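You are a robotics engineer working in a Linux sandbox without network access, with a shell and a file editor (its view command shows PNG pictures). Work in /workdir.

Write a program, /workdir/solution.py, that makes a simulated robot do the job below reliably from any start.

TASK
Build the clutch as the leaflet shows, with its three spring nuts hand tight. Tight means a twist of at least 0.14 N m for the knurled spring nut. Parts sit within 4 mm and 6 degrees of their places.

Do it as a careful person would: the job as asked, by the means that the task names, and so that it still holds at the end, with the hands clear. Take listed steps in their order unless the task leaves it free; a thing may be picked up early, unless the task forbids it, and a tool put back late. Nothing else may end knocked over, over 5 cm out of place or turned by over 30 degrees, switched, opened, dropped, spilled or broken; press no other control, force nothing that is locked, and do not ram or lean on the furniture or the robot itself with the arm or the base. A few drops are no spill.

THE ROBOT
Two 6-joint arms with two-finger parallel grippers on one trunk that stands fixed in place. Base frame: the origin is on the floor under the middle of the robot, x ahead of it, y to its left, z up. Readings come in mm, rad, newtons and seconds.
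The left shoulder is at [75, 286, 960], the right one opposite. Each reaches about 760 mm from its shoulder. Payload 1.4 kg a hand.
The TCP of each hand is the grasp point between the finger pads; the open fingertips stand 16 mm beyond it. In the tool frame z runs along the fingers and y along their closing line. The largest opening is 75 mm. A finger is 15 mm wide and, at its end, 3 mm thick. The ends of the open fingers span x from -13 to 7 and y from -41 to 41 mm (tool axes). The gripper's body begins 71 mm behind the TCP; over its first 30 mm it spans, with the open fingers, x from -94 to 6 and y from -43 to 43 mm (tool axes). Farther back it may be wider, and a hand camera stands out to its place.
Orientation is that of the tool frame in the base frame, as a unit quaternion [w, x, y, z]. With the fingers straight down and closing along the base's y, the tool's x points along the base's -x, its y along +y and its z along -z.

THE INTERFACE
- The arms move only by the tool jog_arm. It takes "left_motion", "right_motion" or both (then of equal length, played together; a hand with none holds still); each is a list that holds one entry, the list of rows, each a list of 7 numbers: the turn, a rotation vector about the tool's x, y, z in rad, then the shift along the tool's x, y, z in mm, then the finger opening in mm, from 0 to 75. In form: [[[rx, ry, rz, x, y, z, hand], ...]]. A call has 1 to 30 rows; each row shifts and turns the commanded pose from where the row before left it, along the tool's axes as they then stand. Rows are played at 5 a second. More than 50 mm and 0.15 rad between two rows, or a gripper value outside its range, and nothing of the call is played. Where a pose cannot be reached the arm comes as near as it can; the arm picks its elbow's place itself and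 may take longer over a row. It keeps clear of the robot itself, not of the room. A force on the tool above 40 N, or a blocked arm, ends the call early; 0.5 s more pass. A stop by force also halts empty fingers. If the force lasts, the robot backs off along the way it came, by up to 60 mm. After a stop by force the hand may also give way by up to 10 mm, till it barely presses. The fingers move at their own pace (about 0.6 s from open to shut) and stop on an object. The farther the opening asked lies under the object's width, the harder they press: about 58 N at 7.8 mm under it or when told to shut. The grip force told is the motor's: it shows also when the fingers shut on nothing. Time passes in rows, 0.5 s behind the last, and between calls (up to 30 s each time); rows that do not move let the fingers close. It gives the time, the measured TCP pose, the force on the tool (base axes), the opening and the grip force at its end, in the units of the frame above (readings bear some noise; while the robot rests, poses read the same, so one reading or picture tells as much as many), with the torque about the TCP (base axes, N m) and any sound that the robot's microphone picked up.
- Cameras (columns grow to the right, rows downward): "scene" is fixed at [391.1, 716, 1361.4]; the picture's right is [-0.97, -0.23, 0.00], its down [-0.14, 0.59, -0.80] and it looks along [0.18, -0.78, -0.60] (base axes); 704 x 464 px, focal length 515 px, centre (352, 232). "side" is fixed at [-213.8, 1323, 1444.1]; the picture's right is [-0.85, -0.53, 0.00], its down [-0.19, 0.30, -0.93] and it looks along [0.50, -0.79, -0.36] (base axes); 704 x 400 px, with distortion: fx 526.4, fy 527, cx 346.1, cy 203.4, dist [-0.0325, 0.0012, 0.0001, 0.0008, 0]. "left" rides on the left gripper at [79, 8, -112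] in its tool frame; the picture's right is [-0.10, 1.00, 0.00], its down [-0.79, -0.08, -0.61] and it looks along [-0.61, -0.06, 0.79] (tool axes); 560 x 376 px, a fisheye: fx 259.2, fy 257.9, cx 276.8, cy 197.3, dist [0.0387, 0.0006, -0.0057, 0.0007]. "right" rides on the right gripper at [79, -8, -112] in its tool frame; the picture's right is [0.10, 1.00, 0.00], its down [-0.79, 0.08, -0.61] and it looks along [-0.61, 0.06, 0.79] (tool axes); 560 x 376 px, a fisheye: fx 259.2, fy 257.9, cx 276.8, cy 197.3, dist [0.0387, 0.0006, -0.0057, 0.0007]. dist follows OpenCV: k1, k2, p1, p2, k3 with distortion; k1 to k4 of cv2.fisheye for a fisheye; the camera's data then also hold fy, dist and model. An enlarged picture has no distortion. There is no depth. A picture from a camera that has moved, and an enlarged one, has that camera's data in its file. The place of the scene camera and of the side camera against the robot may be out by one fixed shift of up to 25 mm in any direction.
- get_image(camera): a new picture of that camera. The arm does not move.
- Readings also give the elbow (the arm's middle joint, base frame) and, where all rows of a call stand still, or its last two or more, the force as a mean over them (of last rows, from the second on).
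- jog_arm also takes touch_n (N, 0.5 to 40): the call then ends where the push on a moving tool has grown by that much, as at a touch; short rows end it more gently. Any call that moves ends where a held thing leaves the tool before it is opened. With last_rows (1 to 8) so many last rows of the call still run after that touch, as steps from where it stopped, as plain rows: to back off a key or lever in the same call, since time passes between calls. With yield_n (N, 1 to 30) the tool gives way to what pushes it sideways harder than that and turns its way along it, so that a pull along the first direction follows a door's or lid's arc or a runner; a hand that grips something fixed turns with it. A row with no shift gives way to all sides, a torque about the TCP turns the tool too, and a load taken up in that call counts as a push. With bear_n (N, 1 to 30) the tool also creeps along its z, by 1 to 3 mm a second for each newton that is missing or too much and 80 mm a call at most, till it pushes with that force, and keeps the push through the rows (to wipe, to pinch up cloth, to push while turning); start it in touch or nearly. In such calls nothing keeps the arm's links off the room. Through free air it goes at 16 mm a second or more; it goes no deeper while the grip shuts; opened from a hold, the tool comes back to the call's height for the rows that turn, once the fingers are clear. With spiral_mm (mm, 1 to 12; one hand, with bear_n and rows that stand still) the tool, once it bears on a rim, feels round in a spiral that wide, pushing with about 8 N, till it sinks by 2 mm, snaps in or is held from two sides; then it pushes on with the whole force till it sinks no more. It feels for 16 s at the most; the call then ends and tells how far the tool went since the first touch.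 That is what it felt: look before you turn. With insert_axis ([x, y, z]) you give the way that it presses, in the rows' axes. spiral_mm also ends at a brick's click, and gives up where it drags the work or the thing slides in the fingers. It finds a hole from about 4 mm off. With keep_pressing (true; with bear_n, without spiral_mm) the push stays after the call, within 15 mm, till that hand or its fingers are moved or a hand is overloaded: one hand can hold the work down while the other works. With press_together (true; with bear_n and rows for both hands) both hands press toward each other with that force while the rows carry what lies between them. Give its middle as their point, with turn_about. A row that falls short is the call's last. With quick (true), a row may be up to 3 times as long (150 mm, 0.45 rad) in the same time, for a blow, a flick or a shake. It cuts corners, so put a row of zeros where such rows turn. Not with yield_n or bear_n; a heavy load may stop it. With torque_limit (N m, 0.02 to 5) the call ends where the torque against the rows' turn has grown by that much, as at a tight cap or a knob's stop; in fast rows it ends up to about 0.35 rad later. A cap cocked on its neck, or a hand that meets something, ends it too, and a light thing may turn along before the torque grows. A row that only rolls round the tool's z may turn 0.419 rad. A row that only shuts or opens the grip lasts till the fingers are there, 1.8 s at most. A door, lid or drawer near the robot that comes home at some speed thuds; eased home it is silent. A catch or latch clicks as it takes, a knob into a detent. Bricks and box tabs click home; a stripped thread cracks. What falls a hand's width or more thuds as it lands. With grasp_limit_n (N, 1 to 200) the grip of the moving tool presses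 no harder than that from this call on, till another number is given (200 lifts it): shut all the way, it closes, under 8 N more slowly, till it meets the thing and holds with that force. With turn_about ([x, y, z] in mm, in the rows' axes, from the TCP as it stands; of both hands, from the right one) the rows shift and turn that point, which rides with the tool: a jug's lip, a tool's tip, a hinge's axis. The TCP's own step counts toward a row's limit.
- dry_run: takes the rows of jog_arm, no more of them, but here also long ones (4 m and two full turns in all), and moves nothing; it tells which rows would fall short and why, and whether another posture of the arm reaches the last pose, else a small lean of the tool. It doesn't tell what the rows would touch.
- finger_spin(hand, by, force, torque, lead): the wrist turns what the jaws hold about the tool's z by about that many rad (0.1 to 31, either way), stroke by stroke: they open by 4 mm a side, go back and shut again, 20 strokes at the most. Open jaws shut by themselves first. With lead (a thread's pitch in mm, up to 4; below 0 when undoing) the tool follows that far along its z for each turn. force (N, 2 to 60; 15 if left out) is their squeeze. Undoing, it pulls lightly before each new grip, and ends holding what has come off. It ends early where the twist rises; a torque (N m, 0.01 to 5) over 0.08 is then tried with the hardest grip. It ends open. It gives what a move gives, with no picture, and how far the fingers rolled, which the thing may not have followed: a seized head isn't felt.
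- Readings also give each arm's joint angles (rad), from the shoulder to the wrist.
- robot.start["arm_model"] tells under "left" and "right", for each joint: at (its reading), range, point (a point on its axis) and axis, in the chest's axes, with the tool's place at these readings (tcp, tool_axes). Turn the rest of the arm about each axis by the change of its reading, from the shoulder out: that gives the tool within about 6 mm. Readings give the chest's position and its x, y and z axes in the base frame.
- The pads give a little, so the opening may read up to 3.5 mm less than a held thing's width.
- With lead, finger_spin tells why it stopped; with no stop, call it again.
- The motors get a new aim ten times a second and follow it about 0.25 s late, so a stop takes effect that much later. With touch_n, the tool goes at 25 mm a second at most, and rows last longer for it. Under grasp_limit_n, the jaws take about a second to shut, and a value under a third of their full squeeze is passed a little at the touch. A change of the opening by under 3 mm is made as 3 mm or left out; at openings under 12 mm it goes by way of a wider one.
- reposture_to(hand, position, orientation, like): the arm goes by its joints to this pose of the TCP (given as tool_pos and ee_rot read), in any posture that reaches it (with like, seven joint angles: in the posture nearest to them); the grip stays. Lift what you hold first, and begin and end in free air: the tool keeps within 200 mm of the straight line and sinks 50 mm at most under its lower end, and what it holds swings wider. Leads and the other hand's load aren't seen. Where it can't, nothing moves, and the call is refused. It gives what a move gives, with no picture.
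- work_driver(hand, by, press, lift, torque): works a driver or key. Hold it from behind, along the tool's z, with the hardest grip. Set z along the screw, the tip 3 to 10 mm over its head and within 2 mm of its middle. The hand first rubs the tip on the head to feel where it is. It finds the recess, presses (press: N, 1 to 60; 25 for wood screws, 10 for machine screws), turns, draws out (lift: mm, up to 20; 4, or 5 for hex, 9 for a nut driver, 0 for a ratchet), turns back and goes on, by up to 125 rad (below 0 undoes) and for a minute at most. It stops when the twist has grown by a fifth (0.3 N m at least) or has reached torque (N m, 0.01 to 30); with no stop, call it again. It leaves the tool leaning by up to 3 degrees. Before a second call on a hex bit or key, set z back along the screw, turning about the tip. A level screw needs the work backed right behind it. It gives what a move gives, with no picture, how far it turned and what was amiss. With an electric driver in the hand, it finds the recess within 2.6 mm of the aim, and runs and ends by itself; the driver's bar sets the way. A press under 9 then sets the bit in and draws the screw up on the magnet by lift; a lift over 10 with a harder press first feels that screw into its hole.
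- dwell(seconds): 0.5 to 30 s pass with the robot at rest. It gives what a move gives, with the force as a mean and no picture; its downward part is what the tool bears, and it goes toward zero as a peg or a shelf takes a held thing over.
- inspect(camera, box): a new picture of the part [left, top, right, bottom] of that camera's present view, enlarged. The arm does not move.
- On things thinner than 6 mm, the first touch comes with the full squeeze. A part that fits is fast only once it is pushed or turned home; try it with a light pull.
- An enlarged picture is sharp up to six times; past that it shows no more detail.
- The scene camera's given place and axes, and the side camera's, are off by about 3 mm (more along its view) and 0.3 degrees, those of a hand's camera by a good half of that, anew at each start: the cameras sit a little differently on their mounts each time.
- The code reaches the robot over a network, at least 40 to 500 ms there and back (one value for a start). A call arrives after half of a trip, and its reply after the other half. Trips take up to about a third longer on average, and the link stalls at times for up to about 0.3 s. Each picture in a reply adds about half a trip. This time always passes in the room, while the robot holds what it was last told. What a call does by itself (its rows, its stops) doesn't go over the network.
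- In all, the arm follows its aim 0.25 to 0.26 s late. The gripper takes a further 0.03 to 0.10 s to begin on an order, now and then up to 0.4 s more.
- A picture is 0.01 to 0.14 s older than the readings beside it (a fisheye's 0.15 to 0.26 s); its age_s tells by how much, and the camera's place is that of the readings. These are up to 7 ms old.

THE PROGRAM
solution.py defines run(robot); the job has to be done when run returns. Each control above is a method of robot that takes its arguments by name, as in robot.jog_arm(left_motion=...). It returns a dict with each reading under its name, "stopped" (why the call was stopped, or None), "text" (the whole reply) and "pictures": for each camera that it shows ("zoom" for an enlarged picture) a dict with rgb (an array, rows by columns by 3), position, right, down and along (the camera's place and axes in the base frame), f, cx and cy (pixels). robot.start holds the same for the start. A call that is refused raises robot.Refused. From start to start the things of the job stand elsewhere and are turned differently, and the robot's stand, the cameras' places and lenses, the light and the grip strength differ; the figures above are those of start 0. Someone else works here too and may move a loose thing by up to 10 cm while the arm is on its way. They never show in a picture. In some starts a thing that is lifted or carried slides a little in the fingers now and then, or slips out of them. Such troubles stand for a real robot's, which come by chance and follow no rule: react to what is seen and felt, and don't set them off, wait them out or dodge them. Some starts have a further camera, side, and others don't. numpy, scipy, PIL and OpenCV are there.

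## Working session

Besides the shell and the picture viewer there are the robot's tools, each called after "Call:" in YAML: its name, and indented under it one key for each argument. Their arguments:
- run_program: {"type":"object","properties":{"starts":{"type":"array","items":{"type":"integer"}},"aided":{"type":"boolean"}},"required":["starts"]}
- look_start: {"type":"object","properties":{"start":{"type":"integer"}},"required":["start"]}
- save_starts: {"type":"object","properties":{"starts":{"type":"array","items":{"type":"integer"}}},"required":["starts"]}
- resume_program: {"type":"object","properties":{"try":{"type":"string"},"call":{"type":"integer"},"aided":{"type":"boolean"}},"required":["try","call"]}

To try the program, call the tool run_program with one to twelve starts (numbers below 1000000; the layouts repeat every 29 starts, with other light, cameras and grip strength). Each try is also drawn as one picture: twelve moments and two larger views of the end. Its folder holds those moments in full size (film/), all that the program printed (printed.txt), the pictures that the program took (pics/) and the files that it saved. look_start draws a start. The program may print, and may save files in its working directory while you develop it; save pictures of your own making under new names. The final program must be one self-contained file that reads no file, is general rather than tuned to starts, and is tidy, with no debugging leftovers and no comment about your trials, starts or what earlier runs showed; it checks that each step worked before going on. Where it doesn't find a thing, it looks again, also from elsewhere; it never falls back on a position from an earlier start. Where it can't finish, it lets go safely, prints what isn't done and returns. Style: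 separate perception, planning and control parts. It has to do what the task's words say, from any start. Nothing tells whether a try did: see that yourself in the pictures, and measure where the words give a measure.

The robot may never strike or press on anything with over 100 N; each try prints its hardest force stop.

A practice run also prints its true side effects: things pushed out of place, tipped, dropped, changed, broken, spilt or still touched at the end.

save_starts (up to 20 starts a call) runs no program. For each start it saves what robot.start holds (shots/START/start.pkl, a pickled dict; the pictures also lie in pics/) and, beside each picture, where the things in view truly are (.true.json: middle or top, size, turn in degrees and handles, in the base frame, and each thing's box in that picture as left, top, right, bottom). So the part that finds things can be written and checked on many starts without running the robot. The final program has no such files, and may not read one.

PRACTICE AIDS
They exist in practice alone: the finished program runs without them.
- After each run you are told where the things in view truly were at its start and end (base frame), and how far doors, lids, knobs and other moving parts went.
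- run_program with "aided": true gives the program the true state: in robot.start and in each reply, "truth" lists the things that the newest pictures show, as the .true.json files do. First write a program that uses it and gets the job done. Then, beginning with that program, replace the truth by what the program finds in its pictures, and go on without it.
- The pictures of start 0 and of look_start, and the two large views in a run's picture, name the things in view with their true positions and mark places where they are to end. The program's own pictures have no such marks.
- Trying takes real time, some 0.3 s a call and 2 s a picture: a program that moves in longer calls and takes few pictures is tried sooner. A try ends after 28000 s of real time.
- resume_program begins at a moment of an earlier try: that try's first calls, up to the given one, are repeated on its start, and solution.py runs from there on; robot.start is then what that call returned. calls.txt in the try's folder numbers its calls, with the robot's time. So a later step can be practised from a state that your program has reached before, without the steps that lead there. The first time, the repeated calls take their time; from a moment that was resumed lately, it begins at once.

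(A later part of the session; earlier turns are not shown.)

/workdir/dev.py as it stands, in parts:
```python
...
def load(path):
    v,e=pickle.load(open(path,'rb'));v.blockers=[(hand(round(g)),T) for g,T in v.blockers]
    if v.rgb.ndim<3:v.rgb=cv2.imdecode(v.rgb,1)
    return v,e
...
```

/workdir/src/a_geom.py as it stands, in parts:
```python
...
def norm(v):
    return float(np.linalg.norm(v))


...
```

```bash
cd /workdir && cat src/e_world.py src/f_plan.py
```

```text
from d_arm import *
from dev import *  # DEV


# ======================================================================================
# PERCEPTION 2: what is where on the bench
# ======================================================================================
class Thing:
    def __init__(self, shape, pose):
        self.shape, self.pose = shape, pose

    @property
    def middle(self):
        return self.shape.middle(self.pose)


class World:
    """The fixtures (basket and trays), the loose parts and the parts built in so far."""

    def __init__(self, estimator):
        self.estimator = estimator
        self.fixtures, self.loose, self.built = [], [], []
        self.followed = None

    @property
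    def basket(self):
        return self.estimator.pose(BASKET.name)

    @property
    def part(self):
        return self.estimator.pose("part")

    def solids(self, but=None):
        """Shapes with their poses, all but one fixture or loose thing."""
        basket = self.basket
        return ([(shape, self.estimator.pose(shape.name)) for shape in self.fixtures if shape is not but]
                + [(shape, basket @ seat) for shape, seat in self.built]
                + [(thing.shape, self.part if thing is self.followed else thing.pose)
                   for thing in self.loose if thing is not but])

    def missing(self, shapes):
        """Those of some shapes of which not every piece is accounted for."""
        known = [thing.shape for thing in self.loose] + [shape for shape, _ in self.built]
        return [shape for shape in shapes if known.count(shape) < LEAFLET.count(shape)]

    def floor(self, point):
        """The height of the bench, tray or stand under a point."""
        for shape in self.fixtures:
            (middle, half), local = shape.boxes[0], apply(inv(self.estimator.pose(shape.name)), point)
            if (np.abs(local[:2]) < half[:2]).all():
                return TABLE_Z + 2 * middle[2]
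        return TABLE_Z

    def bench(self):
        """The corners of the part of the bench top that the job has to itself."""
        trays = [self.estimator.pose(shape.name) for shape in self.fixtures if shape is not BASKET]
        return np.vstack([apply(pose, list(itertools.product((-190, 175), (-260, 260), [0]))) for pose in trays])

    def sight(self, view, thing, least=0.45):
        """Fit a fixture or the followed thing where it is expected in a view, and learn from that."""
        name, shape = ("part", thing.shape) if thing is self.followed else (thing.name, thing)
        if view is None:
            return False
        view.pose = self.estimator.camera(view)
        doubt = self.estimator.doubt(view, name) + spread(0.3, 0.1 if shape.radius > 30 else 0.5)
        fit = locate(view, shape, self.estimator.pose(name), doubt, self.solids(but=thing), good=0.62)
        seen = fit.quality > least and fit.count > 40
        log(snap(f"{view.camera}_{shape.name}", view, [(shape, fit.pose)], blockers=self.solids(but=thing)), view.camera, shape.name, "q", fit.quality, fit.count, "innov", fmt(offset(fit.pose, self.estimator.pose(name))), "sur %.0f" % fit.surprise, "" if seen else "UNSEEN")  # DEV
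        if seen:
            self.estimator.see(view, name, shape, fit)
        return seen

    def recheck(self, view):
        """Fit the loose things that a view shows anew, and forget those that are no longer there."""
        for thing in list(self.loose):
            if thing is not self.followed and view.shows(thing.shape.bounds(thing.pose), 0.9):
                fit = locate(view, thing.shape, thing.pose, spread([3, 3, 1.5], 2.0), self.solids(but=thing), good=0.6)
                if fit.quality > 0.45:
                    thing.pose = fit.pose
                elif fit.count > 40:
                    log("gone", thing.shape.name, fpose(thing.pose), fit.quality)  # DEV
                    self.loose.remove(thing)

    def discover(self, view, shape, guesses, least):
        """Take up the best of some guesses at a fixture, if it fits well enough."""
        doubt = self.estimator.doubt(view, guesses[0]) + spread([8, 8, 0.1], [0.01, 0.01, 5])
        best = max((locate(view, shape, guess, doubt, self.solids(but=shape), good=0.5) for guess in guesses),
                   key=lambda fit: fit.quality)
        log(snap(f"{view.camera}_{shape.name}", view, [(shape, best.pose)]), "discover", view.camera, shape.name, "q", best.quality, best.count, fpose(best.pose))  # DEV
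        if best.quality < least:
            return False
        level = frame([*best.pose[:2, 3], TABLE_Z], rot_z(yaw_of(best.pose)))
        self.estimator.track(shape.name, level, spread([60, 60, 0.01], [0.001, 0.001, 10]))
        self.estimator.see(view, shape.name, shape, best)
        self.fixtures += [shape] * (shape not in self.fixtures)
        return True


def silhouette(view, points):
    """The convex outline of some points as a mask of the view."""
    mask = np.zeros(view.rgb.shape[:2], np.uint8)
    ahead = points[(points - view.eye) @ view.pose[:3, 2] > 5]
    if len(ahead) > 2:
        cv2.fillConvexPoly(mask, cv2.convexHull(np.clip(view.project(ahead), -9999, 9999).astype(np.int32)), 1)
    return mask > 0


def strength(departure):
    return np.linalg.norm(departure * np.float32([0.25, 1.3, 1.0]), axis=-1)


class Contrast:
    """Where an enlarged view departs from the bare bench and trays, leaving out what is known to stand there.

    Colours are brightness, redness and blueness on a logarithmic scale, with the bench's grey as zero."""

    WOOD = np.float32([0.0, 0.17, -0.285])

    def __init__(self, view, world):
        self.view, self.scale = view, view.scale_at(view.ground(view.size / 2, TRAY_Z))
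        r, g, b = np.moveaxis(np.log(cv2.GaussianBlur(view.rgb.astype(np.float32), (0, 0), 1.2) + 6), -1, 0)
        colour = self.colour = np.dstack([g, r - g, b - g])
        known, boards = np.zeros((2, *g.shape), bool)
        for shape, pose in view.blockers:
            known |= np.any([silhouette(view, apply(pose, piece)) for piece in shape.corners[:6]], 0)
        for shape, pose in world.solids():
            pieces = [silhouette(view, apply(pose, piece)) for piece in shape.pieces]
            if isinstance(shape, Tray):
                boards |= pieces.pop(0)
            known |= np.any(pieces, 0)
        known, bench = self.grown(known, 2.0), silhouette(view, world.bench())
        self.strength, most = np.full(g.shape, np.inf), 0
        for ground, hue in ((boards, self.WOOD), (bench & ~boards, 0.0)):
            bare = ~self.grown(~ground, 2.0) & ~known
            if bare.sum() > 500:
                typical = np.median(colour[bare], 0)
                if bare.sum() > most:
                    self.colour, most = colour - typical + hue, bare.sum()
                near = self.grown(ground, 3.0) & bench & ~known
                self.strength[near] = np.minimum(self.strength, strength(self.levelled(colour - typical, bare)))[near]
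        self.strength[np.isinf(self.strength)] = 0.0

    def grown(self, mask, mm):
        return cv2.distanceTransform((~mask).astype(np.uint8), cv2.DIST_L2, 3) <= mm * self.scale

    def levelled(self, departure, bare):
        """Colours less the slow changes of light and shade on the bare ground."""
        for width, limit in ((30.0, 0.25), (10.0, 0.12)):
            weight = (bare & (np.linalg.norm(departure[..., 1:], axis=2) < limit)).astype(np.float32)[..., None]
            small = cv2.resize(np.dstack([departure * weight, weight]), None, None, 0.2, 0.2, cv2.INTER_AREA)
            total = cv2.GaussianBlur(small, (0, 0), 0.2 * width * self.scale)
            departure = departure - cv2.resize(total[..., :3] / (total[..., 3:] + 0.01), tuple(self.view.size))
        return departure

    def kinds(self, mask):
        """The small parts that the colours in a mask allow; brass in a highlight is as pale as steel."""
        light, red, blue = self.colour[mask].T
        bluish, brassy = np.mean(blue - red > 0.18), np.mean(blue < np.minimum(-0.5, -2.0 * red))
        glaring, grey = np.mean((light > 0.15) & (red < 0.11)), np.mean((np.abs(red) < 0.12) & (blue > -0.18))
        brass = brassy > 0.15 or glaring > 0.4
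        allowed = {SPRING: bluish > 0.15, CUP: brass, NUT: brass, LIFTER: grey > 0.35 and max(bluish, brassy) < 0.15}
        return [shape for shape in allowed if allowed[shape]]

    def patches(self, least=0.11):
        """The spots and possible kinds of the patches that are wide enough to be parts, the most striking first."""
        found = []
        for threshold in (2.5 * least, least):
            count, labels = cv2.connectedComponents(self.grown(~self.grown(self.strength < threshold, 2.2), 2.2).view(np.uint8))
            for patch in (labels == i for i in range(1, count)):
                if patch.sum() > 50 * self.scale ** 2 and not any((patch & other).any() for other in found):
                    found.append(patch)
        found.sort(key=lambda patch: -np.median(self.strength[patch]))
        return [(self.view.ground(np.argwhere(patch).mean(0)[::-1] + 0.5, TRAY_Z + 8), self.kinds(patch))
                for patch in found]

    def support(self, shape, pose):
        """How well the colours bear out a small part: its outline stands out, and the strip around it does not."""
        inside = silhouette(self.view, apply(pose, shape.cloud))
        strip = self.grown(inside, 4.0) & ~self.grown(inside, 1.5)
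        if not inside.any() or not strip.any() or shape not in self.kinds(inside):
            return -1.0
        return float(np.mean(self.strength[inside] > 0.14) - np.mean(self.strength[strip] > 0.2))


def rested(world, view, pixel, shape, R):
    """The pose, turned by R, in which a shape rests on the floor with its middle at a pixel."""
    pose = frame(R=R)
    middle, bottom = shape.middle(pose), apply(pose, shape.cloud)[:, 2].min()
    floor = world.floor(view.ground(pixel, TRAY_Z + middle[2] - bottom))
    return shifted(pose, view.ground(pixel, floor + middle[2] - bottom) - middle)


LYING = {CUP: 83.0, LIFTER: 73.0, SPRING: 90.0, NUT: 90.0}


def attitudes(shape, level):
    """How a small part may rest (standing, or else lying, leaning or upside down), with the doubt in degrees."""
    spins = [rot_z(a) for a in rad([0, 90, 180, 270])] if shape is SPRING else [np.eye(3)]
    if level:
        return [(spin, 2.0) for spin in spins]
    ways = [(LYING[shape], a) for a in range(0, 180 if shape in (SPRING, NUT) else 360, 15 if shape is SPRING else 20)]
    ways += [(22.0, a) for a in range(0, 360, 60)] + [(42.0, a) for a in range(0, 360, 45) if shape is not SPRING]
    ways += [(180.0, 0)] * (shape in (CUP, LIFTER))
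    return [(rot_z(rad(a)) @ rot([0, rad(tilt), 0]) @ spin, 10.0) for tilt, a in ways for spin in spins[::2]]


def identify_small(world, view, point, shapes):
    """The small part that best explains what shows at a point of a close view, with its score."""
    contrast = Contrast(view, world)
    pixel, solids, best = view.project(point), world.solids(), (0.0, None)
    for level in (True, False):
        starts = []
        for shape in shapes:
            for R, doubt in attitudes(shape, level):
                pose, match = slide(view, shape, rested(world, view, pixel, shape, R), 12.0, solids)
                starts.append((match, shape, rested(world, view, view.project(shape.middle(pose)), shape, R), doubt))
        for shape in shapes:
            for _, _, pose, doubt in sorted((s for s in starts if s[1] is shape), key=lambda s: -s[0])[:2 if level else 5]:
                spin = 90.0 if shape is SPRING else 0.1
                covariance = spread([4, 4, 1.2 + 0.15 * doubt], 0) + spread(0, [doubt, doubt, spin], pose[:3, :3])
                fit = refine([view], shape, pose, pose, covariance, solids, WIDE)
                if fit.quality > 0.4:
                    fit = polish(view, shape, fit, pose, covariance, solids)
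                score = fit.score + 0.3 * (contrast.support(shape, fit.pose) - 1) - 0.05 * (not level)
                if fit.count > 30 and score > best[0]:
                    best = score, Thing(shape, fit.pose)
        if best[0] > 0.64:
            break
    return best


def identify_plate(world, view, point, shapes):
    """The ring or plate that best explains what shows around a point of a close view, with its score."""
    best, solids = (0.0, None), world.solids()
    for shape in shapes:
        yaws = np.arange(0, shape.period, rad(4 if shape is STEEL else 7.5))
        guess = scan(view, shape, point, (12, 12), yaws, count=1)[0]
        guesses = [guess] + [turned(guess, UP * shape.period * k / 3) for k in (1, 2) if shape is STEEL]
        leaning = [turned(shifted(guess, -4 * UP), rad(9) * heading(a)) for a in np.arange(6) * np.pi / 3]
        fit = locate(view, shape, guess, spread([5, 5, 7], [7, 7, 5]), solids, guesses + leaning, good=0.6)
        score = fit.quality - 0.1 * (shape is STEEL)
        if fit.count > 100 and score > best[0]:
            best = score, Thing(shape, fit.pose)
    return best
from e_world import *


# ======================================================================================
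# PLANNING 1: where to look from
# ======================================================================================
CLEAR_Z = TABLE_Z + 125.0
ARMS_APART = 150.0


def tool_axes(azimuth, pitch):
    """Fingers that lean from straight down by pitch toward the azimuth, and close level."""
    return rot_z(azimuth) @ rot([0, -pitch, 0]) @ np.diag([-1.0, 1.0, -1.0])


def frames(p, R):
    T = np.zeros(np.broadcast_shapes(np.shape(p)[:-1], np.shape(R)[:-2]) + (4, 4))
    T[..., :3, :3], T[..., :3, 3], T[..., 3, 3] = R, p, 1.0
    return T


def lowest(poses, points):
    """The height of the lowest of some points that ride with each pose."""
    return (poses[..., 2, :3] @ points.T).min(-1) + poses[..., 2, 3]


def apart(first, second):
    return float(np.linalg.norm(first[:, None] - second, axis=2).min())


def sightline(bearing, elevation):
    return np.cos(elevation) * heading(bearing) + np.sin(elevation) * UP


def viewpoint(arm, target, radius, wished, distance, avoided=None):
    """A tool pose above the work whose camera sees a disc from near a wished direction and distance."""
    turns = np.array([tool_axes(arm.azimuth_of(target) + a, p)
                      for a in rad(np.arange(-100, 101, 10)) for p in rad(np.arange(-32, 41, 8))])
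    least = max(np.arctan(radius / distance), rad(10))
    rays = unit([(-np.tan(least + more), np.tan(aside), 1.0) for more in rad([0, 6, 12]) for aside in rad([0, -18, 18])])
    turn, ray, factor = (a.ravel() for a in np.meshgrid(range(len(turns)), range(len(rays)), [1, 1.12, 1.25, 1.45]))
    R, ray = turns[turn], rays[ray]
    poses = frames(target - np.einsum("nij,nj->ni", R, arm.mount[:3, 3] + distance * factor[:, None] * ray), R)
    q, margin = arm.postures(poses)
    cost = (np.arccos(np.clip(-np.einsum("nij,nj->ni", R, ray) @ wished, -1, 1)) + np.log(factor)
            + np.maximum(0.3 - margin, 0) + 0.2 * np.abs(ray[:, 1]) + 0.6 * np.abs(ray[:, 0] + 0.25)
            + 0.05 * np.abs(q[:, 5]) + 0.03 * np.abs(q - arm.q).max(1))
    usable = np.flatnonzero((margin > 0.12) & (lowest(poses, arm.outline) > CLEAR_Z))
    for i in usable[np.argsort(cost[usable])]:
        if avoided is None or apart(arm.kinematics.skeleton(q[i]), avoided) > ARMS_APART:
            return poses[i]
    return None
```

```bash
cd /workdir && cat src/g_control.py src/h_look.py; cat dev.py; cat solution.py; cat L
```

```text
from f_plan import *


# ======================================================================================
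# CONTROL 1: moving an arm by true poses, and taking pictures
# ======================================================================================
class Trouble(Exception):
    """A step did not work; the job looks again and tries anew."""


class Arm:
    SAG = 7.0

    def __init__(self, rig, name, kinematics):
        self.rig, self.name, self.kinematics, self.estimator = rig, name, kinematics, rig.estimator
        self.read = None
        self.note(rig.robot.start)
        self.command, self.opening, self.in_step = self.read, min(self.gap, 75.0), True
        self.lens = View(name, rig.robot.start["pictures"][name])
        self.mount = inv(self.read) @ self.lens.read_pose
        self.load = None

    def note(self, reply):
        """Take in the readings; the joint angles are made to agree with the finer pose reading."""
        name, before = self.name, self.read
        q = np.array(reply[name + "_joint angles"])[MOVING_JOINTS]
        position = np.array(reply[name + "_tool_pos"])
        stated = Rotation.from_quat(np.roll(reply[name + "_ee_rot"], -1)).as_matrix()
        T, J = self.kinematics.jacobian(q)
        weight = np.r_[[1 / 0.1] * 3, [1 / 0.0007] * 3]
        A = np.vstack([J * weight[:, None], np.eye(6) / 0.0007])
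        q = q + np.linalg.lstsq(A, np.r_[weight * offset(frame(position, stated), T), np.zeros(6)], rcond=None)[0]
        read = frame(position, self.kinematics.forward(q)[:3, :3])
        if before is not None and not np.array_equal(q, self.q):
            moved = offset(read, before)
            self.estimator.travelled(name, norm(moved[:3]) + 200 * norm(moved[3:]), q - self.q)
        self.q, self.read, self.gap = q, read, reply[name + "_finger_gap"]

    @property
    def pose(self):
        return self.estimator.tool(self.name, self.q, self.read)

    @property
    def camera(self):
        return self.pose @ self.estimator.mount(self.name, self.mount)

    @property
    def other(self):
        return next(arm for arm in self.rig.arms.values() if arm is not self)

    @property
    def skeleton(self):
        return self.kinematics.skeleton(self.q)

    @property
    def outline(self):
        """The outermost points of the hand and of what it holds, in the tool's frame."""
        corners = hand(round(self.gap)).corners.reshape(-1, 3)
        return np.vstack([corners, self.load.bounds(self.estimator.local("part"))]) if self.load else corners

    def azimuth_of(self, point):
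        away = np.asarray(point) - self.kinematics.base
        return float(np.arctan2(away[1], away[0]))

    def postures(self, poses):
        """Roughly, the joint readings for true tool poses, and how far they are from the limits of reach."""
        x = self.estimator.state(self.name)
        poses = poses @ inv(nudged(np.eye(4), x[ArmErrors.TOOL]))
        poses[..., :3, 3] -= x[ArmErrors.BASE][:3]
        q, spare = self.kinematics.solve(poses)
        q = q - self.estimator.errors[self.name].slack(x, q)
        return q, self.kinematics.margin(q, spare)

    def reading_for(self, pose):
        """The reading at which the tool truly has a pose."""
        read = pose
        for _ in range(4):
            read = read @ inv(self.estimator.tool(self.name, self.kinematics.solve(read)[0], read)) @ pose
        return read

    def play(self, commands, openings=None, **options):
        """Send commanded poses, in the frame of the readings, as rows; tell why they were cut short, if so."""
        openings = [self.opening] * len(commands) if openings is None else openings
        for first in range(0, len(commands), 30):
            rows, last = [], self.command
            for pose, opening in zip(commands[first:first + 30], openings[first:first + 30]):
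                step = inv(last) @ pose
                rows.append([*map(float, rotvec(step[:3, :3])), *map(float, step[:3, 3]), float(opening)])
                last = pose
            reply = self.rig.call("jog_arm", **{self.name + "_motion": [rows]}, **options)
            self.command, self.opening = last, rows[-1][6]
            reason = reply["stopped"] or next((key for key in reply if "out of reach" in key), None)
            if reason:
                self.command, self.in_step = self.read, False
                return reason
        return None

    def resume(self):
        """After a call was cut short, tie the commanded pose to the present one again."""
        if not self.in_step:
            goal = shifted(self.read, self.SAG * UP)
            try:
                self.rig.call("reposture_to", hand=self.name, position=goal[:3, 3].tolist(),
                              orientation=np.roll(Rotation.from_matrix(goal[:3, :3]).as_quat(), 1).tolist(),
                              like=np.insert(self.q, 2, 0.0).tolist())
                self.command, self.in_step = goal, True
            except self.rig.robot.Refused as refusal:
                log("resume refused", refusal)  # DEV
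                pass

    @staticmethod
    def straight(start, goal, step, turn=0.1):
        way = offset(goal, start)
        count = int(max(1, np.ceil(norm(way[:3]) / step), np.ceil(norm(way[3:]) / turn)))
        return [nudged(start, way * (i + 1) / count) for i in range(count)]

    def swing_over(self, start, goal, step):
        """Commands along an eased line in joint space, lifted where the hand or its load would dip."""
        q = self.kinematics.solve(np.array([start, goal]))[0]
        outline = self.outline
        for count in itertools.count(2):
            t = np.linspace(0, 1, count + 1)
            postures = q[0] + np.outer(t - np.sin(2 * np.pi * t) / (8 * np.pi), q[1] - q[0])
            poses = [start, *map(self.kinematics.forward, postures[1:-1]), goal]
            hops = np.array([offset(b, a) for a, b in zip(poses, poses[1:])])
            if np.linalg.norm(hops[:, :3], axis=1).max() < step and np.linalg.norm(hops[:, 3:], axis=1).max() < 0.11:
                break
        heights = [lowest(self.estimator.tool(self.name, *pair), outline) for pair in zip(postures, poses)]
        level = min(heights[0], heights[-1], CLEAR_Z + self.SAG)
        return [shifted(pose, max(level - height, 0) * UP) for pose, height in zip(poses[1:], heights[1:])], postures

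    def travel(self, goal, opening=None):
        """Rise clear of the work, swing over and come down to a true pose."""
        for _ in range(3):
            rise, drop = (max(CLEAR_Z - lowest(pose, self.outline), 0.0) for pose in (self.pose, goal))
            if rise > 10:
                self.play(self.straight(self.command, shifted(self.command, (rise + 5) * UP), 15.0))
            self.resume()
            over = shifted(self.reading_for(shifted(goal, drop * UP)), self.SAG * UP)
            commands, postures = self.swing_over(self.command, over, 25.0 if self.load else 35.0)
            if min(apart(self.kinematics.skeleton(q), self.other.skeleton) for q in postures) < ARMS_APART - 15:
                self.other.park()
            if drop:
                commands += self.straight(over, shifted(self.reading_for(goal), self.SAG * UP), 15.0)
            commands += commands[-1:] * 2
            if not self.play(commands, None if opening is None else [opening] * len(commands)):
                log("travel", self.name, "lag", fmt(offset(self.read, self.command)), "r %.0f" % norm((self.read[:3, 3] - self.kinematics.base)[:2]))  # DEV
                return
            self.rig.check_load(self)
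        raise Trouble(f"the {self.name} arm did not get to its goal")

    def park(self):
        spot = frame([*(self.kinematics.base[:2] + [250, 0]), TABLE_Z + 250], tool_axes(0.0, 0.0))
        if norm(offset(spot, self.pose)) > 45:
            self.travel(spot)

    def shift(self, step, pace=10.0, **options):
        """Move by a step (a shift, or a shift and a turn) from the present command."""
        commands = self.straight(self.command, nudged(self.command, np.r_[step, np.zeros(6 - len(step))]), pace)
        return self.play(commands + commands[-1:], **options)

    def set_opening(self, opening, **options):
        return self.play([self.command] * 2, [opening] * 2, **options)


class Rig:
    """The robot with its two arms, its cameras and what has been learnt about them."""

    def __init__(self, robot):
        self.robot = robot
        start = robot.start
        chest = frame(start["chest position"], Rotation.from_matrix(np.array(start["chest axes"]).T).as_matrix())
        kinematics = {name: Kinematics(start["arm_model"][name], chest) for name in ("left", "right")}
        self.estimator = Estimator(kinematics)
        self.arms = {name: Arm(self, name, k) for name, k in kinematics.items()}
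        self.fixed = {name: View(name, picture) for name, picture in start["pictures"].items()
                      if name not in self.arms}

    def call(self, tool, **arguments):
        reply = getattr(self.robot, tool)(**arguments)
        replied(tool, reply)  # DEV
        for arm in self.arms.values():
            arm.note(reply)
        return reply

    def check_load(self, arm):
        pass

    def register(self, view):
        if view.camera in self.arms:
            arm = self.arms[view.camera]
            view.q, view.mount, view.read_tool = arm.q, arm.mount, arm.read
        view.pose = self.estimator.camera(view)
        view.blockers = [(hand(round(arm.gap)), arm.pose) for arm in self.arms.values()]
        return view

    def picture(self, camera):
        CALLS[0] += 1  # DEV
        return self.register(View(camera, self.robot.get_image(camera=camera)["pictures"][camera]))

    def zoom(self, camera, points, padding=8.0):
        """An enlarged picture that holds the points with some padding (mm), or None if they are out of view."""
        if camera in self.arms:
            lens, pose = self.arms[camera].lens, self.arms[camera].camera
        else:
            lens = self.fixed[camera]
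            pose = self.estimator.camera(lens)
        points = np.atleast_2d(points)
        pixels = lens.project(points, pose)
        pad = padding * lens.focal[0] / np.linalg.norm(points - pose[:3, 3], axis=1).min()
        low, high = np.maximum(pixels.min(0) - pad, 0), np.minimum(pixels.max(0) + pad, lens.size)
        if (high - low).min() < 8:
            return None
        box = [int(low[0]), int(low[1]), int(np.ceil(high[0])), int(np.ceil(high[1]))]
        CALLS[0] += 1  # DEV
        return self.register(View(camera, self.robot.inspect(camera=camera, box=box)["pictures"]["zoom"]))

    def calibrate_mount(self, arm):
        """Learn how a hand's camera sits from where its own fingers show."""
        fingers = Fingers(arm.gap)
        view = self.register(arm.lens)
        for _ in range(2):
            view.blockers = []
            H = self.estimator.sighting(view, lambda x: self.estimator.tool(arm.name, arm.q, arm.read, x), ())
            fit = locate(view, fingers, arm.pose, H @ self.estimator.P @ H.T + spread(0.3, 0.05))
            if fit.quality > 0.55:
                self.estimator.see_fingers(view, fit)
            log("mount", arm.name, fit.quality, fmt(self.estimator.state(arm.name)[ArmErrors.MOUNT]))  # DEV
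            view = view is arm.lens and self.zoom(arm.name, apply(arm.pose, fingers.edges(arm.mount[:3, 3])[0]), 3.0)
from g_control import *


# ======================================================================================
# CONTROL 2: going to look
# ======================================================================================
BENCH = np.array([600.0, 0.0, TABLE_Z]), (220, 300)
TRAY_ASIDE = 255.0


def disc(centre, radius, heights=(0.0,)):
    return np.array([centre + polar(radius, a, z) for a in np.arange(12) * np.pi / 6 for z in heights])


class Scout:
    def __init__(self, rig, world):
        self.rig, self.world = rig, world

    def look_from(self, arm, target, radius, distance, elevation_deg=90.0, aside_deg=0.0):
        """Bring a hand's camera over a target, or toward the arm's own base and aside from there."""
        wished = sightline(arm.azimuth_of(target) + np.pi + rad(aside_deg), rad(elevation_deg))
        pose = viewpoint(arm, target, radius, wished, distance)
        if pose is None:
            raise Trouble(f"the {arm.name} hand has no place to look from")
        arm.travel(pose)

    def basket_view(self, camera, padding=6.0):
        return self.rig.zoom(camera, disc(self.world.basket[:3, 3], 68, (35, 95)), padding)

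    def find_basket(self):
        for camera in ("scene", "right", "left", "side"):
            if camera in self.rig.arms:
                self.look_from(self.rig.arms[camera], BENCH[0], 200, 400, 65)
            elif camera not in self.rig.fixed:
                continue
            for guess in scan(self.rig.picture(camera), BASKET, *BENCH, rad(np.arange(0, 90, 10)), count=4):
                view = self.rig.zoom(camera, disc(guess[:3, 3], 110, (0, 90)), 5)
                if view is not None:
                    guess = scan(view, BASKET, guess[:3, 3], (24, 24), rad(np.arange(0, 90, 3)), count=1)[0]
                    if self.world.discover(view, BASKET, [turned(guess, i * np.pi / 2 * UP) for i in range(4)], 0.45):
                        return
        raise Trouble("the basket was not found")

    def calibrate(self, arm):
        """Learn an arm's errors from the basket, seen from several sides."""
        seen = 0
        for distance, elevation, aside in ((330, 65, 0), (260, 50, 40), (250, 45, -35), (300, 75, 0), (280, 55, 15)):
            self.look_from(arm, self.world.basket[:3, 3] + 50 * UP, 80, distance, elevation, aside)
            seen += self.world.sight(self.basket_view(arm.name, 8 if seen else 45), BASKET)
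            if seen == 3:
                return
        raise Trouble(f"the {arm.name} hand does not see the basket")

    def find_tray(self, tray, arm):
        centre = self.world.basket[:3, 3] + [0, TRAY_ASIDE * np.sign(arm.kinematics.base[1]), 0]
        for distance, aside in ((400, 0), (450, 30), (450, -30)):
            self.look_from(arm, centre - [20, 0, 0], 185, distance, 90 - abs(aside), 3 * aside)
            view = self.rig.zoom(arm.name, disc(centre, 215), 0)
            guesses = scan(view, tray, centre, (90, 90), rad(np.arange(-15, 16, 2.5)), count=2)
            if self.world.discover(view, tray, guesses, 0.4):
                return view
        raise Trouble(f"the {tray.name} was not found")

    def examine(self, arm, centre, radius):
        """Bring the map up to date around a centre; what is new in a wide view is identified in a close one."""
        world, view = self.world, self.rig.zoom(arm.name, disc(centre, radius + 20), 0)
        if view is None:
            return
        for tray in set(world.fixtures) - {BASKET}:
            if norm((self.rig.estimator.pose(tray.name)[:3, 3] - centre)[:2]) < radius + 120:
                world.sight(view, tray)
        keep(f"{CALLS[0]:03d}_wide", view, solids=[(s.name, p) for s, p in world.solids()], centre=centre, radius=radius)  # DEV
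        world.recheck(view)
        for shape in world.missing(PLATES):
            guesses = scan(view, shape, np.r_[centre[:2], TRAY_Z + 9], (radius, radius), np.arange(0, shape.period, rad(15)), 6)
            failures = 0
            for point in (guess[:3, 3] for guess in guesses):
                free = all(norm(point[:2] - pose[:2, 3]) > 80 for s, pose in world.solids() if s in (*PLATES, BASKET))
                if free and failures < 1 and world.missing([shape]) and view.shows(disc(point, 56), 0.7):
                    failures += not self.identify(identify_plate, arm, point, 80, world.missing(PLATES))
        tried = []
        while len(tried) < 16:
            patches = [(point, world.missing(kinds)) for point, kinds in Contrast(view, world).patches()
                       if world.missing(kinds) and view.shows(disc(point, 15)) and all(norm(point - p) > 6 for p in tried)]
            if not patches:
                break
            point, kinds = patches[0]
            tried.append(point)
            self.identify(identify_small, arm, point, 36, kinds)

    def identify(self, method, arm, point, radius, shapes):
        view = self.rig.zoom(arm.name, disc(point, radius), 0)
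        if view is not None:
            keep(f"{CALLS[0]:03d}_{method.__name__}", view, solids=[(s.name, p) for s, p in self.world.solids()], point=point, shapes=[s.name for s in shapes])  # DEV
            score, thing = method(self.world, view, point, shapes)
            log(snap(method.__name__, view, [(thing.shape, thing.pose)] if thing else []), method.__name__, score, thing and thing.shape.name, thing and fpose(thing.pose))  # DEV
            if score > 0.45:
                self.world.loose.append(thing)
                return True
        return False
"""development helpers (not part of the solution)"""
import sys,pickle,json,time,os
sys.path.insert(0,'/workdir/src')
from d_arm import *
cv2.setNumThreads(1)
np.set_printoptions(precision=2,suppress=True,linewidth=200)
_log=None;CLOCK=[0.0];CALLS=[0]
def log(*a):
    global _log
    if os.getcwd()=='/workdir':
        if os.environ.get('V'):print(*[('%.2f'%x if isinstance(x,float) else x) for x in a])
        return
    if _log is None: _log=open('log.txt','w')
    print('%4d c%d'%(CLOCK[0],CALLS[0]),*[('%.2f'%x if isinstance(x,float) else x) for x in a],file=_log,flush=True)
def fmt(e): return '%s %s'%(np.round(e[:3],1),np.round(deg(e[3:]),1))
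def fpose(T): return '%s tilt %.1f yaw %.1f'%(np.round(T[:3,3],1),deg(tilt_of(T)),deg(yaw_of(T)))
def draw(v,items,scale=1,blockers=(),gamma=.7):
    im=cv2.resize((255*(v.rgb[...,::-1]/255)**gamma).astype(np.uint8),None,fx=scale,fy=scale,interpolation=cv2.INTER_CUBIC)
    for k,(S,T) in enumerate(items):
        P,Tn=v.outline(S,T,list(blockers)+[x for j,x in enumerate(items) if j!=k])
        if not len(P):continue
        u,n=v.trace(P,Tn,T)
        for a,m in zip(u*scale-.5,n):
            t=np.array([m[1],-m[0]])*1.5;cv2.line(im,tuple(((a-t)*16).astype(int)),tuple(((a+t)*16).astype(int)),[(0,255,0),(255,0,255),(0,255,255),(255,255,0)][k%4],1,cv2.LINE_AA,4)
    return im
_n=[0]
def snap(name,v,items=(),**k):
    if os.getcwd()=='/workdir':return 0
    _n[0]+=1;os.makedirs('dbg',exist_ok=True);cv2.imwrite(f'dbg/{_n[0]:03d}_{name.replace(" ","_")}.jpg',draw(v,items,**k));return '#%d'%_n[0]
SH={s.name:s for s in(BASKET,FRICTION,STEEL,PRESSURE,LIFTER,CUP,SPRING,NUT,PLATE_TRAY,PARTS_TRAY)}
def keep(name,v,**extra):
    os.makedirs('views',exist_ok=True);c=v.cache;v.cache={};b=v.blockers;v.blockers=[(s.gap,T) for s,T in b]
    rgb=v.rgb;v.rgb=cv2.imencode('.png',rgb)[1];pickle.dump((v,extra),open(f'views/{name}.pkl','wb'));v.cache=c;v.blockers=b;v.rgb=rgb
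def load(path):
    v,e=pickle.load(open(path,'rb'));v.blockers=[(hand(round(g)),T) for g,T in v.blockers]
    if v.rgb.ndim<3:v.rgb=cv2.imdecode(v.rgb,1)
    return v,e
def truth_pose(t): return frame([*t['centre'][:2],t['foot_top_z'][0]],rot_z(rad(t['yaw'])))
_KNOWN={'clock','chest position','chest axes'}|{h+'_'+k for h in('left','right') for k in('tool_pos','ee_rot','wrist_force','wrist_torque','finger_gap','grasp_force','joint angles','elbow','mean force')}
def replied(tool,r):
    CALLS[0]+=1;CLOCK[0]=r.get('clock',CLOCK[0])
    if tool in('inspect','get_image'):return
    odd=[l for l in r['text'].split('\n') if l.split(':')[0] not in _KNOWN and 'joints allow' not in l and not l.startswith('truth')]
    if odd: log('!!',tool,' | '.join(odd)[:400])
import sys; sys.path.insert(0,'/workdir'); sys.path.insert(0,'/workdir/src')
from h_look import *
def run(robot):
    t0=time.process_time()
    rig=Rig(robot);w=World(rig.estimator);s=Scout(rig,w);E=rig.estimator
    truth=robot.start['truth']
    for a in rig.arms.values(): rig.calibrate_mount(a)
    s.find_basket()
    tb=truth_pose([t for t in truth if t['name']==BASKET.name][0])
    for a in rig.arms.values(): a.park()
    for name,tray in(('left',PLATE_TRAY),('right',PARTS_TRAY)):
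        a=rig.arms[name];s.calibrate(a);log('basket err',fmt(offset(w.basket,tb)))
        v=s.find_tray(tray,a);T=E.pose(tray.name)
        s.examine(a,v,T[:3,3],150)
        if name=='left':a.park()
    log('missing',[x.name for x in w.missing(set(LEAFLET))])
    d=offset(w.basket,tb)[:3]
    for t in truth[1:]:
        c=[x for x in w.loose if x.shape.name==t['name']]
        x=min(c,key=lambda x:norm(x.middle-d-t['centre']),default=None)
        log('CHECK',t['name'],t['centre'],t['tilt'],x and np.round(x.middle-d-t['centre'],1),x and round(deg(tilt_of(x.pose))))
    pickle.dump((truth,d),open('truth.pkl','wb'))
    log('cpu',time.process_time()-t0)
#!/bin/bash
# print the log of the last run(s)
d=$(ls -d /workdir/runs/* | tail -${1:-1} | head -1); echo $d; cat $d/log.txt
```

View /workdir/start0/pics/000_scene.png

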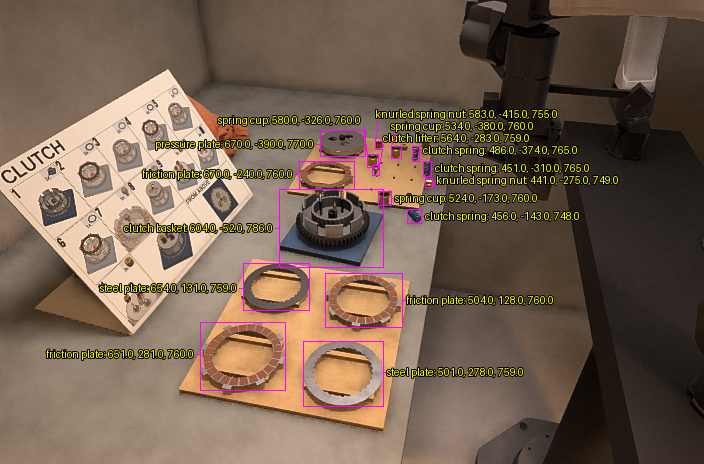

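```bash
cd /workdir && ls runs | tail -20; ls tmp; cat tmp/fake.py; cat tmp/dev_old.py | head -150
```

```text
012_start23
013_start23
014_start23
015_start23
016_start23
017_start15
017_start20
017_start3
018_start23
019_start23
020_start0
020_start4
021_start0
021_start1
021_start11
021_start16
021_start18
021_start20
021_start5
021_start6
a.png
armerr.pkl
b.png
cal.py
chk.py
dev_old.py
e_control_old.py
fake.py
ident.py
lay.py
m.png
o0
o1
o2.py
ortho.py
src_old
t.py
import sys; sys.path.insert(0,'/workdir'); sys.path.insert(0,'/workdir/src')
from e_world import *
class FE:
    def __init__(s,solids): s.p=dict(solids)
    def pose(s,n): return s.p[n]
    def camera(s,v): return v.pose
def fake(solids):
    w=World(FE(solids));w.fixtures=[SH[n] for n,_ in solids if n in Estimator.THINGS];w.loose=[Thing(SH[n],p) for n,p in solids if n not in Estimator.THINGS];return w
"""development helpers (not part of the solution)"""
import sys,pickle,json,time,os
sys.path.insert(0,'/workdir/src')
from e_control import *
cv2.setNumThreads(1)
np.set_printoptions(precision=2,suppress=True,linewidth=200)
_log=None
def log(*a):
    global _log
    if _log is None: _log=open('log.txt','w')
    print(*[('%.2f'%x if isinstance(x,float) else x) for x in a],file=_log,flush=True)
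def fmt(e): return '%s %s'%(np.round(e[:3],2),np.round(deg(e[3:]),2))
def fpose(T): return '%s tilt %.1f yaw %.1f'%(np.round(T[:3,3],1),deg(tilt_of(T)),deg(yaw_of(T)))
def draw(v,items,scale=1,blockers=(),gamma=.7):
    im=cv2.resize((255*(v.rgb[...,::-1]/255)**gamma).astype(np.uint8),None,fx=scale,fy=scale,interpolation=cv2.INTER_CUBIC)
    for k,(S,T) in enumerate(items):
        P,Tn=v.outline(S,T,list(blockers)+[x for j,x in enumerate(items) if j!=k])
        if not len(P):continue
        u,n=v.trace(P,Tn,T)
        for a,m in zip(u*scale-.5,n):
            t=np.array([m[1],-m[0]])*1.5;cv2.line(im,tuple(((a-t)*16).astype(int)),tuple(((a+t)*16).astype(int)),[(0,255,0),(255,0,255),(0,255,255),(255,255,0)][k%4],1,cv2.LINE_AA,4)
    return im
_n=[0]
def snap(name,v,items=(),**k):
    _n[0]+=1;os.makedirs('dbg',exist_ok=True);cv2.imwrite(f'dbg/{_n[0]:03d}_{name}.jpg',draw(v,items,**k));return _n[0]
def keep(name,v,**extra):
    os.makedirs('views',exist_ok=True);c=v.cache;v.cache={};b=v.blockers;v.blockers=[(s.gap,T) for s,T in b if isinstance(s,Hand)];pickle.dump((v,extra),open(f'views/{name}.pkl','wb'));v.cache=c;v.blockers=b
def load(path):
    v,e=pickle.load(open(path,'rb'));v.blockers=[(Hand(g),T) for g,T in v.blockers];return v,e
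def ring_points(T,r,zs): return apply(T,[polar(r,a,z) for a in np.arange(12)*np.pi/6 for z in zs])
def truth_pose(t): return frame([*t['centre'][:2],t['foot_top_z'][0]],rot_z(rad(t['yaw'])))
SH={s.name:s for s in(BASKET,FRICTION,STEEL,PRESSURE,LIFTER,CUP,SPRING,NUT)}
_call=Rig.call
def _logged(self,tool,**k):
    r=_call(self,tool,**k)
    odd=[l for l in r['text'].split('\n') if l.split(':')[0] not in _KNOWN and 'joints allow' not in l and not l.startswith('truth')]
    if odd: log('!!',tool,' | '.join(odd)[:400])
    return r
_KNOWN={'clock','chest position','chest axes'}|{h+'_'+k for h in('left','right') for k in('tool_pos','ee_rot','wrist_force','wrist_torque','finger_gap','grasp_force','joint angles','elbow','mean force')}
Rig.call=_logged
class X:
    """experiment helper"""
    def __init__(s,robot):
        s.robot=robot;s.rig=Rig(robot);s.E=s.rig.estimator;s.R=s.rig.arms['right'];s.L=s.rig.arms['left'];s.truth=robot.start['truth'];s.built=[];s.shape=None
        for a in(s.R,s.L):
            f=s.rig.calibrate_mount(a);log('mount',a.name,f.quality,fmt(s.E.state(a.name)[ArmErrors.MOUNT]))
        s.E.track('basket',truth_pose(s.find('clutch basket')[0]),spread([1,1,.01],[.001,.001,1]));s.look('scene')
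    def find(s,name,truth=None): return [t for t in truth or s.truth if t['name']==name]
    @property
    def B(s): return s.E.pose('basket')
    @property
    def part(s): return s.E.pose('part')
    def go(s,arm,T,opening=None,**kw):
        q,read=arm.reading_for(T,ArmErrors.TYPICAL); assert q is not None and arm.kinematics.margin(q)>-.1,(q,T)
        c=arm.swept(q);c+=[c[-1]]*2
        return arm.play(c,None if opening is None else [opening]*len(c),**kw)
    def line(s,arm,T,step=10,rest=1,**kw):
        q,read=arm.reading_for(T); assert q is not None
        c=arm.straight(read,step);return arm.play(c+[c[-1]]*rest,**kw)
    def by(s,arm,d,step=10,rest=1,**kw):
        c=arm.straight(shifted(arm.command,d),step);return arm.play(c+[c[-1]]*rest,**kw)
    def settle(s,arm,T,tol=.5,tolz=1.,n=8,gain=.8,toldeg=.6):
        h=[]
        for i in range(n+1):
            e=offset(T,arm.pose);h.append(np.round(e[:3],1))
            if i==n or norm(e[:2])<tol and abs(e[2])<tolz and norm(e[3:])<rad(toldeg):break
            c=arm.straight(nudged(arm.command,gain*e),5);arm.play(c+[c[-1]])
        log('  settle',len(h)-1,h[0],h[-1],np.round(deg(e[3:]),1));return e
    def others(s,but=None):
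        out=[(S,s.B@T) for S,T in s.built]
        if but!='basket':out.append((BASKET,s.B))
        if but!='part' and s.shape:out.append((s.shape,s.part))
        return out
    def fit(s,v,thing,name=None,minq=.45):
        S=BASKET if thing=='basket' else s.shape;prior=s.E.pose(thing);bl=s.others(thing)
        fit=locate(v,S,prior,s.E.doubt(v,thing)+spread(.3,.1 if S.radius>30 else .5),bl,good=.62);e=offset(fit.pose,prior)
        n=snap(f'{v.camera}_{thing}',v,[(S,fit.pose)],blockers=bl)
        if thing=='part':keep(f'{n:03d}',v,shape=S.name,pose=fit.pose,q=fit.quality,held=bool(s.E.holder),others=[(a.name,b) for a,b in bl])
        if fit.quality>minq:
            s.E.see(v,thing,S,fit);v.blockers=[(Hand(a.gap),a.pose) for a in(s.R,s.L)]
        log(n,v.camera,S.name,'q',fit.quality,fit.count,'innov',fmt(e),'now',fpose(s.E.pose(thing)));return fit
    def look(s,cam,part=False):
        v=s.rig.zoom(cam,ring_points(s.B,68,(35,85)),6);s.fit(v,'basket')
        if part:s.fit(v,'part')
        return v
    def lookp(s,cam):
        v=s.rig.zoom(cam,ring_points(s.part,s.shape.radius,(0,s.shape.height)),12);s.fit(v,'part');return v
    def shot(s,cam,p,pad=25,name='shot',items=()):
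        v=s.rig.zoom(cam,p,pad);n=snap(name,v,items);return v
    def tell(s,name,near=None):
        r=s.robot.get_image(camera='scene');ts=s.find(name,r['truth'])
        if near is not None:ts=sorted(ts,key=lambda t:norm(np.array(t['centre'])-near))[:1]
        for t in ts:log('TRUTH',name,t['centre'],'yaw',t['yaw'],'tilt',t['tilt'],t['foot_top_z'],{k:v for k,v in t.items() if k not in('name','centre','size','yaw','tilt','foot_top_z','box')})
        return ts
    def warm(s,arm):
        b=s.B[:3,3];az=arm.azimuth_of(b)
        for d,z,da,p in((-110,170,0,15),(-60,135,30,30),(-50,130,-30,35)):
            s.go(arm,frame(b+d*heading(az)+z*UP,tool_axes(az+rad(da),rad(p))));s.look(arm.name)
    def tip(s,p,az,pitch,at=(2,0,10)):
        """tool pose with the tool point `at` on p"""
        R=tool_axes(az,rad(pitch));return frame(p-R@np.array(at,float),R)
    def pick(s,arm,t,point,az,pitch,opening,limit,at=(2,0,10),up=50):
        s.shape=SH[t['name']];s.E.track('part',truth_pose(t),spread([1.5,1.5,.3],[.2,.2,1.5 if s.shape.radius>30 else .1]))
        G=lambda:s.tip(apply(s.part,point(s.part) if callable(point) else point),az,pitch,at)
        s.go(arm,shifted(G(),70*UP-40*heading(az)),opening);s.lookp(arm.name)
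        s.line(arm,shifted(G(),22*UP));s.lookp(arm.name);s.settle(arm,shifted(G(),22*UP),1,3)
        s.line(arm,shifted(G(),4*UP),5);s.lookp(arm.name);s.settle(arm,G(),.7,.8);s.lookp(arm.name)
        before=s.part
        arm.set_opening(0,grasp_limit_n=limit);arm.play([arm.command]*2);log('grip',arm.gap,arm.grip,'tool err',fmt(offset(G(),arm.pose)))
        s.E.hand_over(arm);s.E.loosen('part',spread([.5,1.5,.5],[2,1,1]));log('in hand',fmt(offset(s.E.local('part'),np.eye(4))))
        s.by(arm,up*UP,8,2);log('lifted',arm.gap,arm.grip,arm.force);s.lookp(arm.name);log('in hand',fmt(offset(s.E.local('part'),np.eye(4))))
    def tool_for(s,P): return P@inv(s.E.local('part'))
    def upright(s,p,arm,az):
        """the held part's pose at p, upright, with the tool heading az"""
        T=turned(arm.pose,swing(s.part[:3,2],UP));y=T[:3,1];T=turned(T,UP*wrap(az-(np.arctan2(y[1],y[0])-np.pi/2)))
        P=T@s.E.local('part');P[:3,3]=p;return P
```

```bash
cd /workdir && cat tmp/lay.py | head -30; cat > tmp/cams.py <<'E'
import json,glob,numpy as np
for s in range(0,40):
    t=json.load(open(glob.glob(f'shots/{s}/pics/*scene.true.json')[0]))
    t=t if isinstance(t,list) else t.get('things',t)
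    b=np.array([x for x in t if 'basket' in x['name']][0]['centre'],float)+[0,0,40]
    out=[]
    for c in('scene','side'):
        f=[x for x in glob.glob(f'shots/{s}/pics/*_{c}.json')]
        if f:
            j=json.load(open(f[0]));d=np.array(j['position'])-b
            out.append('%s b%4.0f e%3.0f %.1fpx/mm'%(c[:2],np.degrees(np.arctan2(d[1],d[0])),np.degrees(np.arcsin(d[2]/np.linalg.norm(d))),6*j['f']/np.linalg.norm(d)))
    print(s,*out,end=' | ' if s%2==0 else '\n')
E
python3 tmp/cams.py; python3 -c "
import json,glob
t=json.load(open(glob.glob('/workdir/shots/0/pics/*scene.true.json')[0]));print(str(t)[:900])"
```

```text
import json,glob,numpy as np
def things(s):
    d={}
    best=None
    for f in glob.glob(f'/workdir/shots/{s}/pics/*.true.json')+glob.glob(f'/workdir/shots/{s}/*.true.json'):
        t=json.load(open(f)); t=t if isinstance(t,list) else t.get('things',t)
        for x in t: d[(x['name'],tuple(x['centre']))]=x
    return list(d.values())
if __name__=='__main__':
  for s in range(29):
    T=things(s)
    r=lambda t,y:int(np.hypot(t['centre'][0]-60,t['centre'][1]-y))
    b=[t for t in T if t['name']=='clutch basket'][0]
    P=[t for t in T if t['name']=='pressure plate']
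    F=[t for t in T if t['name'] in('friction plate','steel plate')]
    sm=[t for t in T if t['name'] in('spring cup','clutch spring','knurled spring nut','clutch lifter')]
    print(s,b['centre'][:2],'R',r(b,-300),'L',r(b,300),'| P',[(r(t,-300),t['tilt']) for t in P],'Fr',[r(t,-300) for t in F if t['centre'][1]<b['centre'][1]],'left',sorted(r(t,300) for t in F if t['centre'][1]>b['centre'][1]),'small',min(r(t,-300) for t in sm),max(r(t,-300) for t in sm),[(t['name'].split()[-1][:3],t['tilt']) for t in sm if t['tilt']>3])
0 sc b 105 e 34 3.2px/mm si b 121 e 21 1.8px/mm | 1 sc b -65 e 54 2.7px/mm si b 118 e 14 2.3px/mm
2 sc b  86 e 38 3.0px/mm si b 165 e 74 3.1px/mm | 3 sc b 112 e 48 2.9px/mm si b 108 e 21 2.4px/mm
4 sc b 113 e 46 2.8px/mm si b  77 e 18 3.4px/mm | 5 sc b  99 e 45 3.0px/mm si b 109 e 18 2.4px/mm
6 sc b 109 e 39 3.0px/mm si b-132 e 67 2.2px/mm | 7 sc b 108 e 46 2.8px/mm si b-177 e 65 2.9px/mm
8 sc b -68 e 60 2.5px/mm si b 127 e 20 3.0px/mm | 9 sc b -66 e 55 2.8px/mm si b 114 e 14 3.2px/mm
10 sc b 123 e 54 3.2px/mm si b 143 e 22 2.9px/mm | 11 sc b 116 e 53 3.1px/mm si b 106 e 17 3.2px/mm
12 sc b 104 e 47 3.0px/mm si b  73 e 18 3.3px/mm | 13 sc b 115 e 51 3.4px/mm si b  76 e 23 3.1px/mm
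14 sc b-157 e 69 3.0px/mm si b  75 e 24 3.0px/mm | 15 sc b 111 e 53 3.0px/mm si b 125 e 20 2.3px/mm
16 sc b 112 e 47 3.0px/mm si b 109 e 19 2.4px/mm | 17 sc b 108 e 35 3.1px/mm si b 124 e 14 2.3px/mm
18 sc b  70 e 35 3.5px/mm si b-137 e 70 2.1px/mm | 19 sc b -70 e 53 2.8px/mm si b 123 e 15 3.1px/mm
20 sc b  79 e 42 3.0px/mm si b 125 e 26 2.8px/mm | 21 sc b 150 e 48 3.3px/mm si b 130 e 17 2.9px/mm
22 sc b  77 e 44 3.0px/mm si b 115 e 13 2.3px/mm | 23 sc b-129 e 54 3.2px/mm si b 146 e 28 3.2px/mm
24 sc b  74 e 54 2.8px/mm si b 112 e 23 3.0px/mm | 25 sc b 107 e 37 3.2px/mm si b  63 e 21 3.4px/mm
26 sc b  70 e 35 2.9px/mm si b 117 e 46 2.6px/mm | 27 sc b 117 e 36 3.2px/mm si b 114 e 15 1.8px/mm
28 sc b 104 e 36 3.2px/mm si b 113 e 15 1.9px/mm | 29 sc b-129 e 53 2.9px/mm si b 123 e 23 3.0px/mm
30 sc b 115 e 33 3.0px/mm si b 168 e 68 2.9px/mm | 31 sc b  66 e 55 3.0px/mm si b 117 e 16 2.4px/mm
32 sc b 115 e 48 2.8px/mm si b 107 e 20 2.9px/mm | 33 sc b 108 e 42 2.9px/mm si b 136 e 15 3.0px/mm
34 sc b 101 e 42 3.0px/mm si b  65 e 28 2.4px/mm | 35 sc b  95 e 41 3.1px/mm si b-173 e 70 2.9px/mm
36 sc b 106 e 45 2.8px/mm si b 121 e 20 2.3px/mm | 37 sc b 159 e 65 3.5px/mm si b 120 e 14 3.2px/mm
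38 sc b  74 e 51 3.4px/mm si b 114 e 24 2.4px/mm | 39 sc b 160 e 69 2.7px/mm si b 114 e 15 3.2px/mm
{'time_s': 0.0, 'things': [{'name': 'clutch basket', 'centre': [604.0, -52.0, 786.0], 'size': [160.0, 160.0, 92.0], 'yaw': -95.0, 'tilt': 0, 'foot_top_z': [740.0, 831.0], 'box': [279, 189, 383, 267]}, {'name': 'friction plate', 'centre': [504.0, 128.0, 760.0], 'size': [125.0, 125.0, 3.0], 'yaw': -89.0, 'tilt': 0, 'foot_top_z': [758.0, 761.0], 'box': [325, 273, 402, 327]}, {'name': 'steel plate', 'centre': [501.0, 278.0, 759.0], 'size': [112.0, 112.0, 2.0], 'yaw': -89.0, 'tilt': 0, 'foot_top_z': [758.0, 760.0], 'box': [303, 341, 383, 406]}, {'name': 'friction plate', 'centre': [651.0, 281.0, 760.0], 'size': [125.0, 125.0, 3.0], 'yaw': -89.0, 'tilt': 0, 'foot_top_z': [758.0, 761.0], 'box': [200, 322, 285, 390]}, {'name': 'steel plate', 'centre': [654.0, 131.0, 759.0], 'size': [112.0, 112.0, 2.0], 'yaw': -89.0, 'tilt': 0, 'foot_top_z': [758.0, 760.0], 'box': [243, 263, 309, 310]}, {'name': 
```

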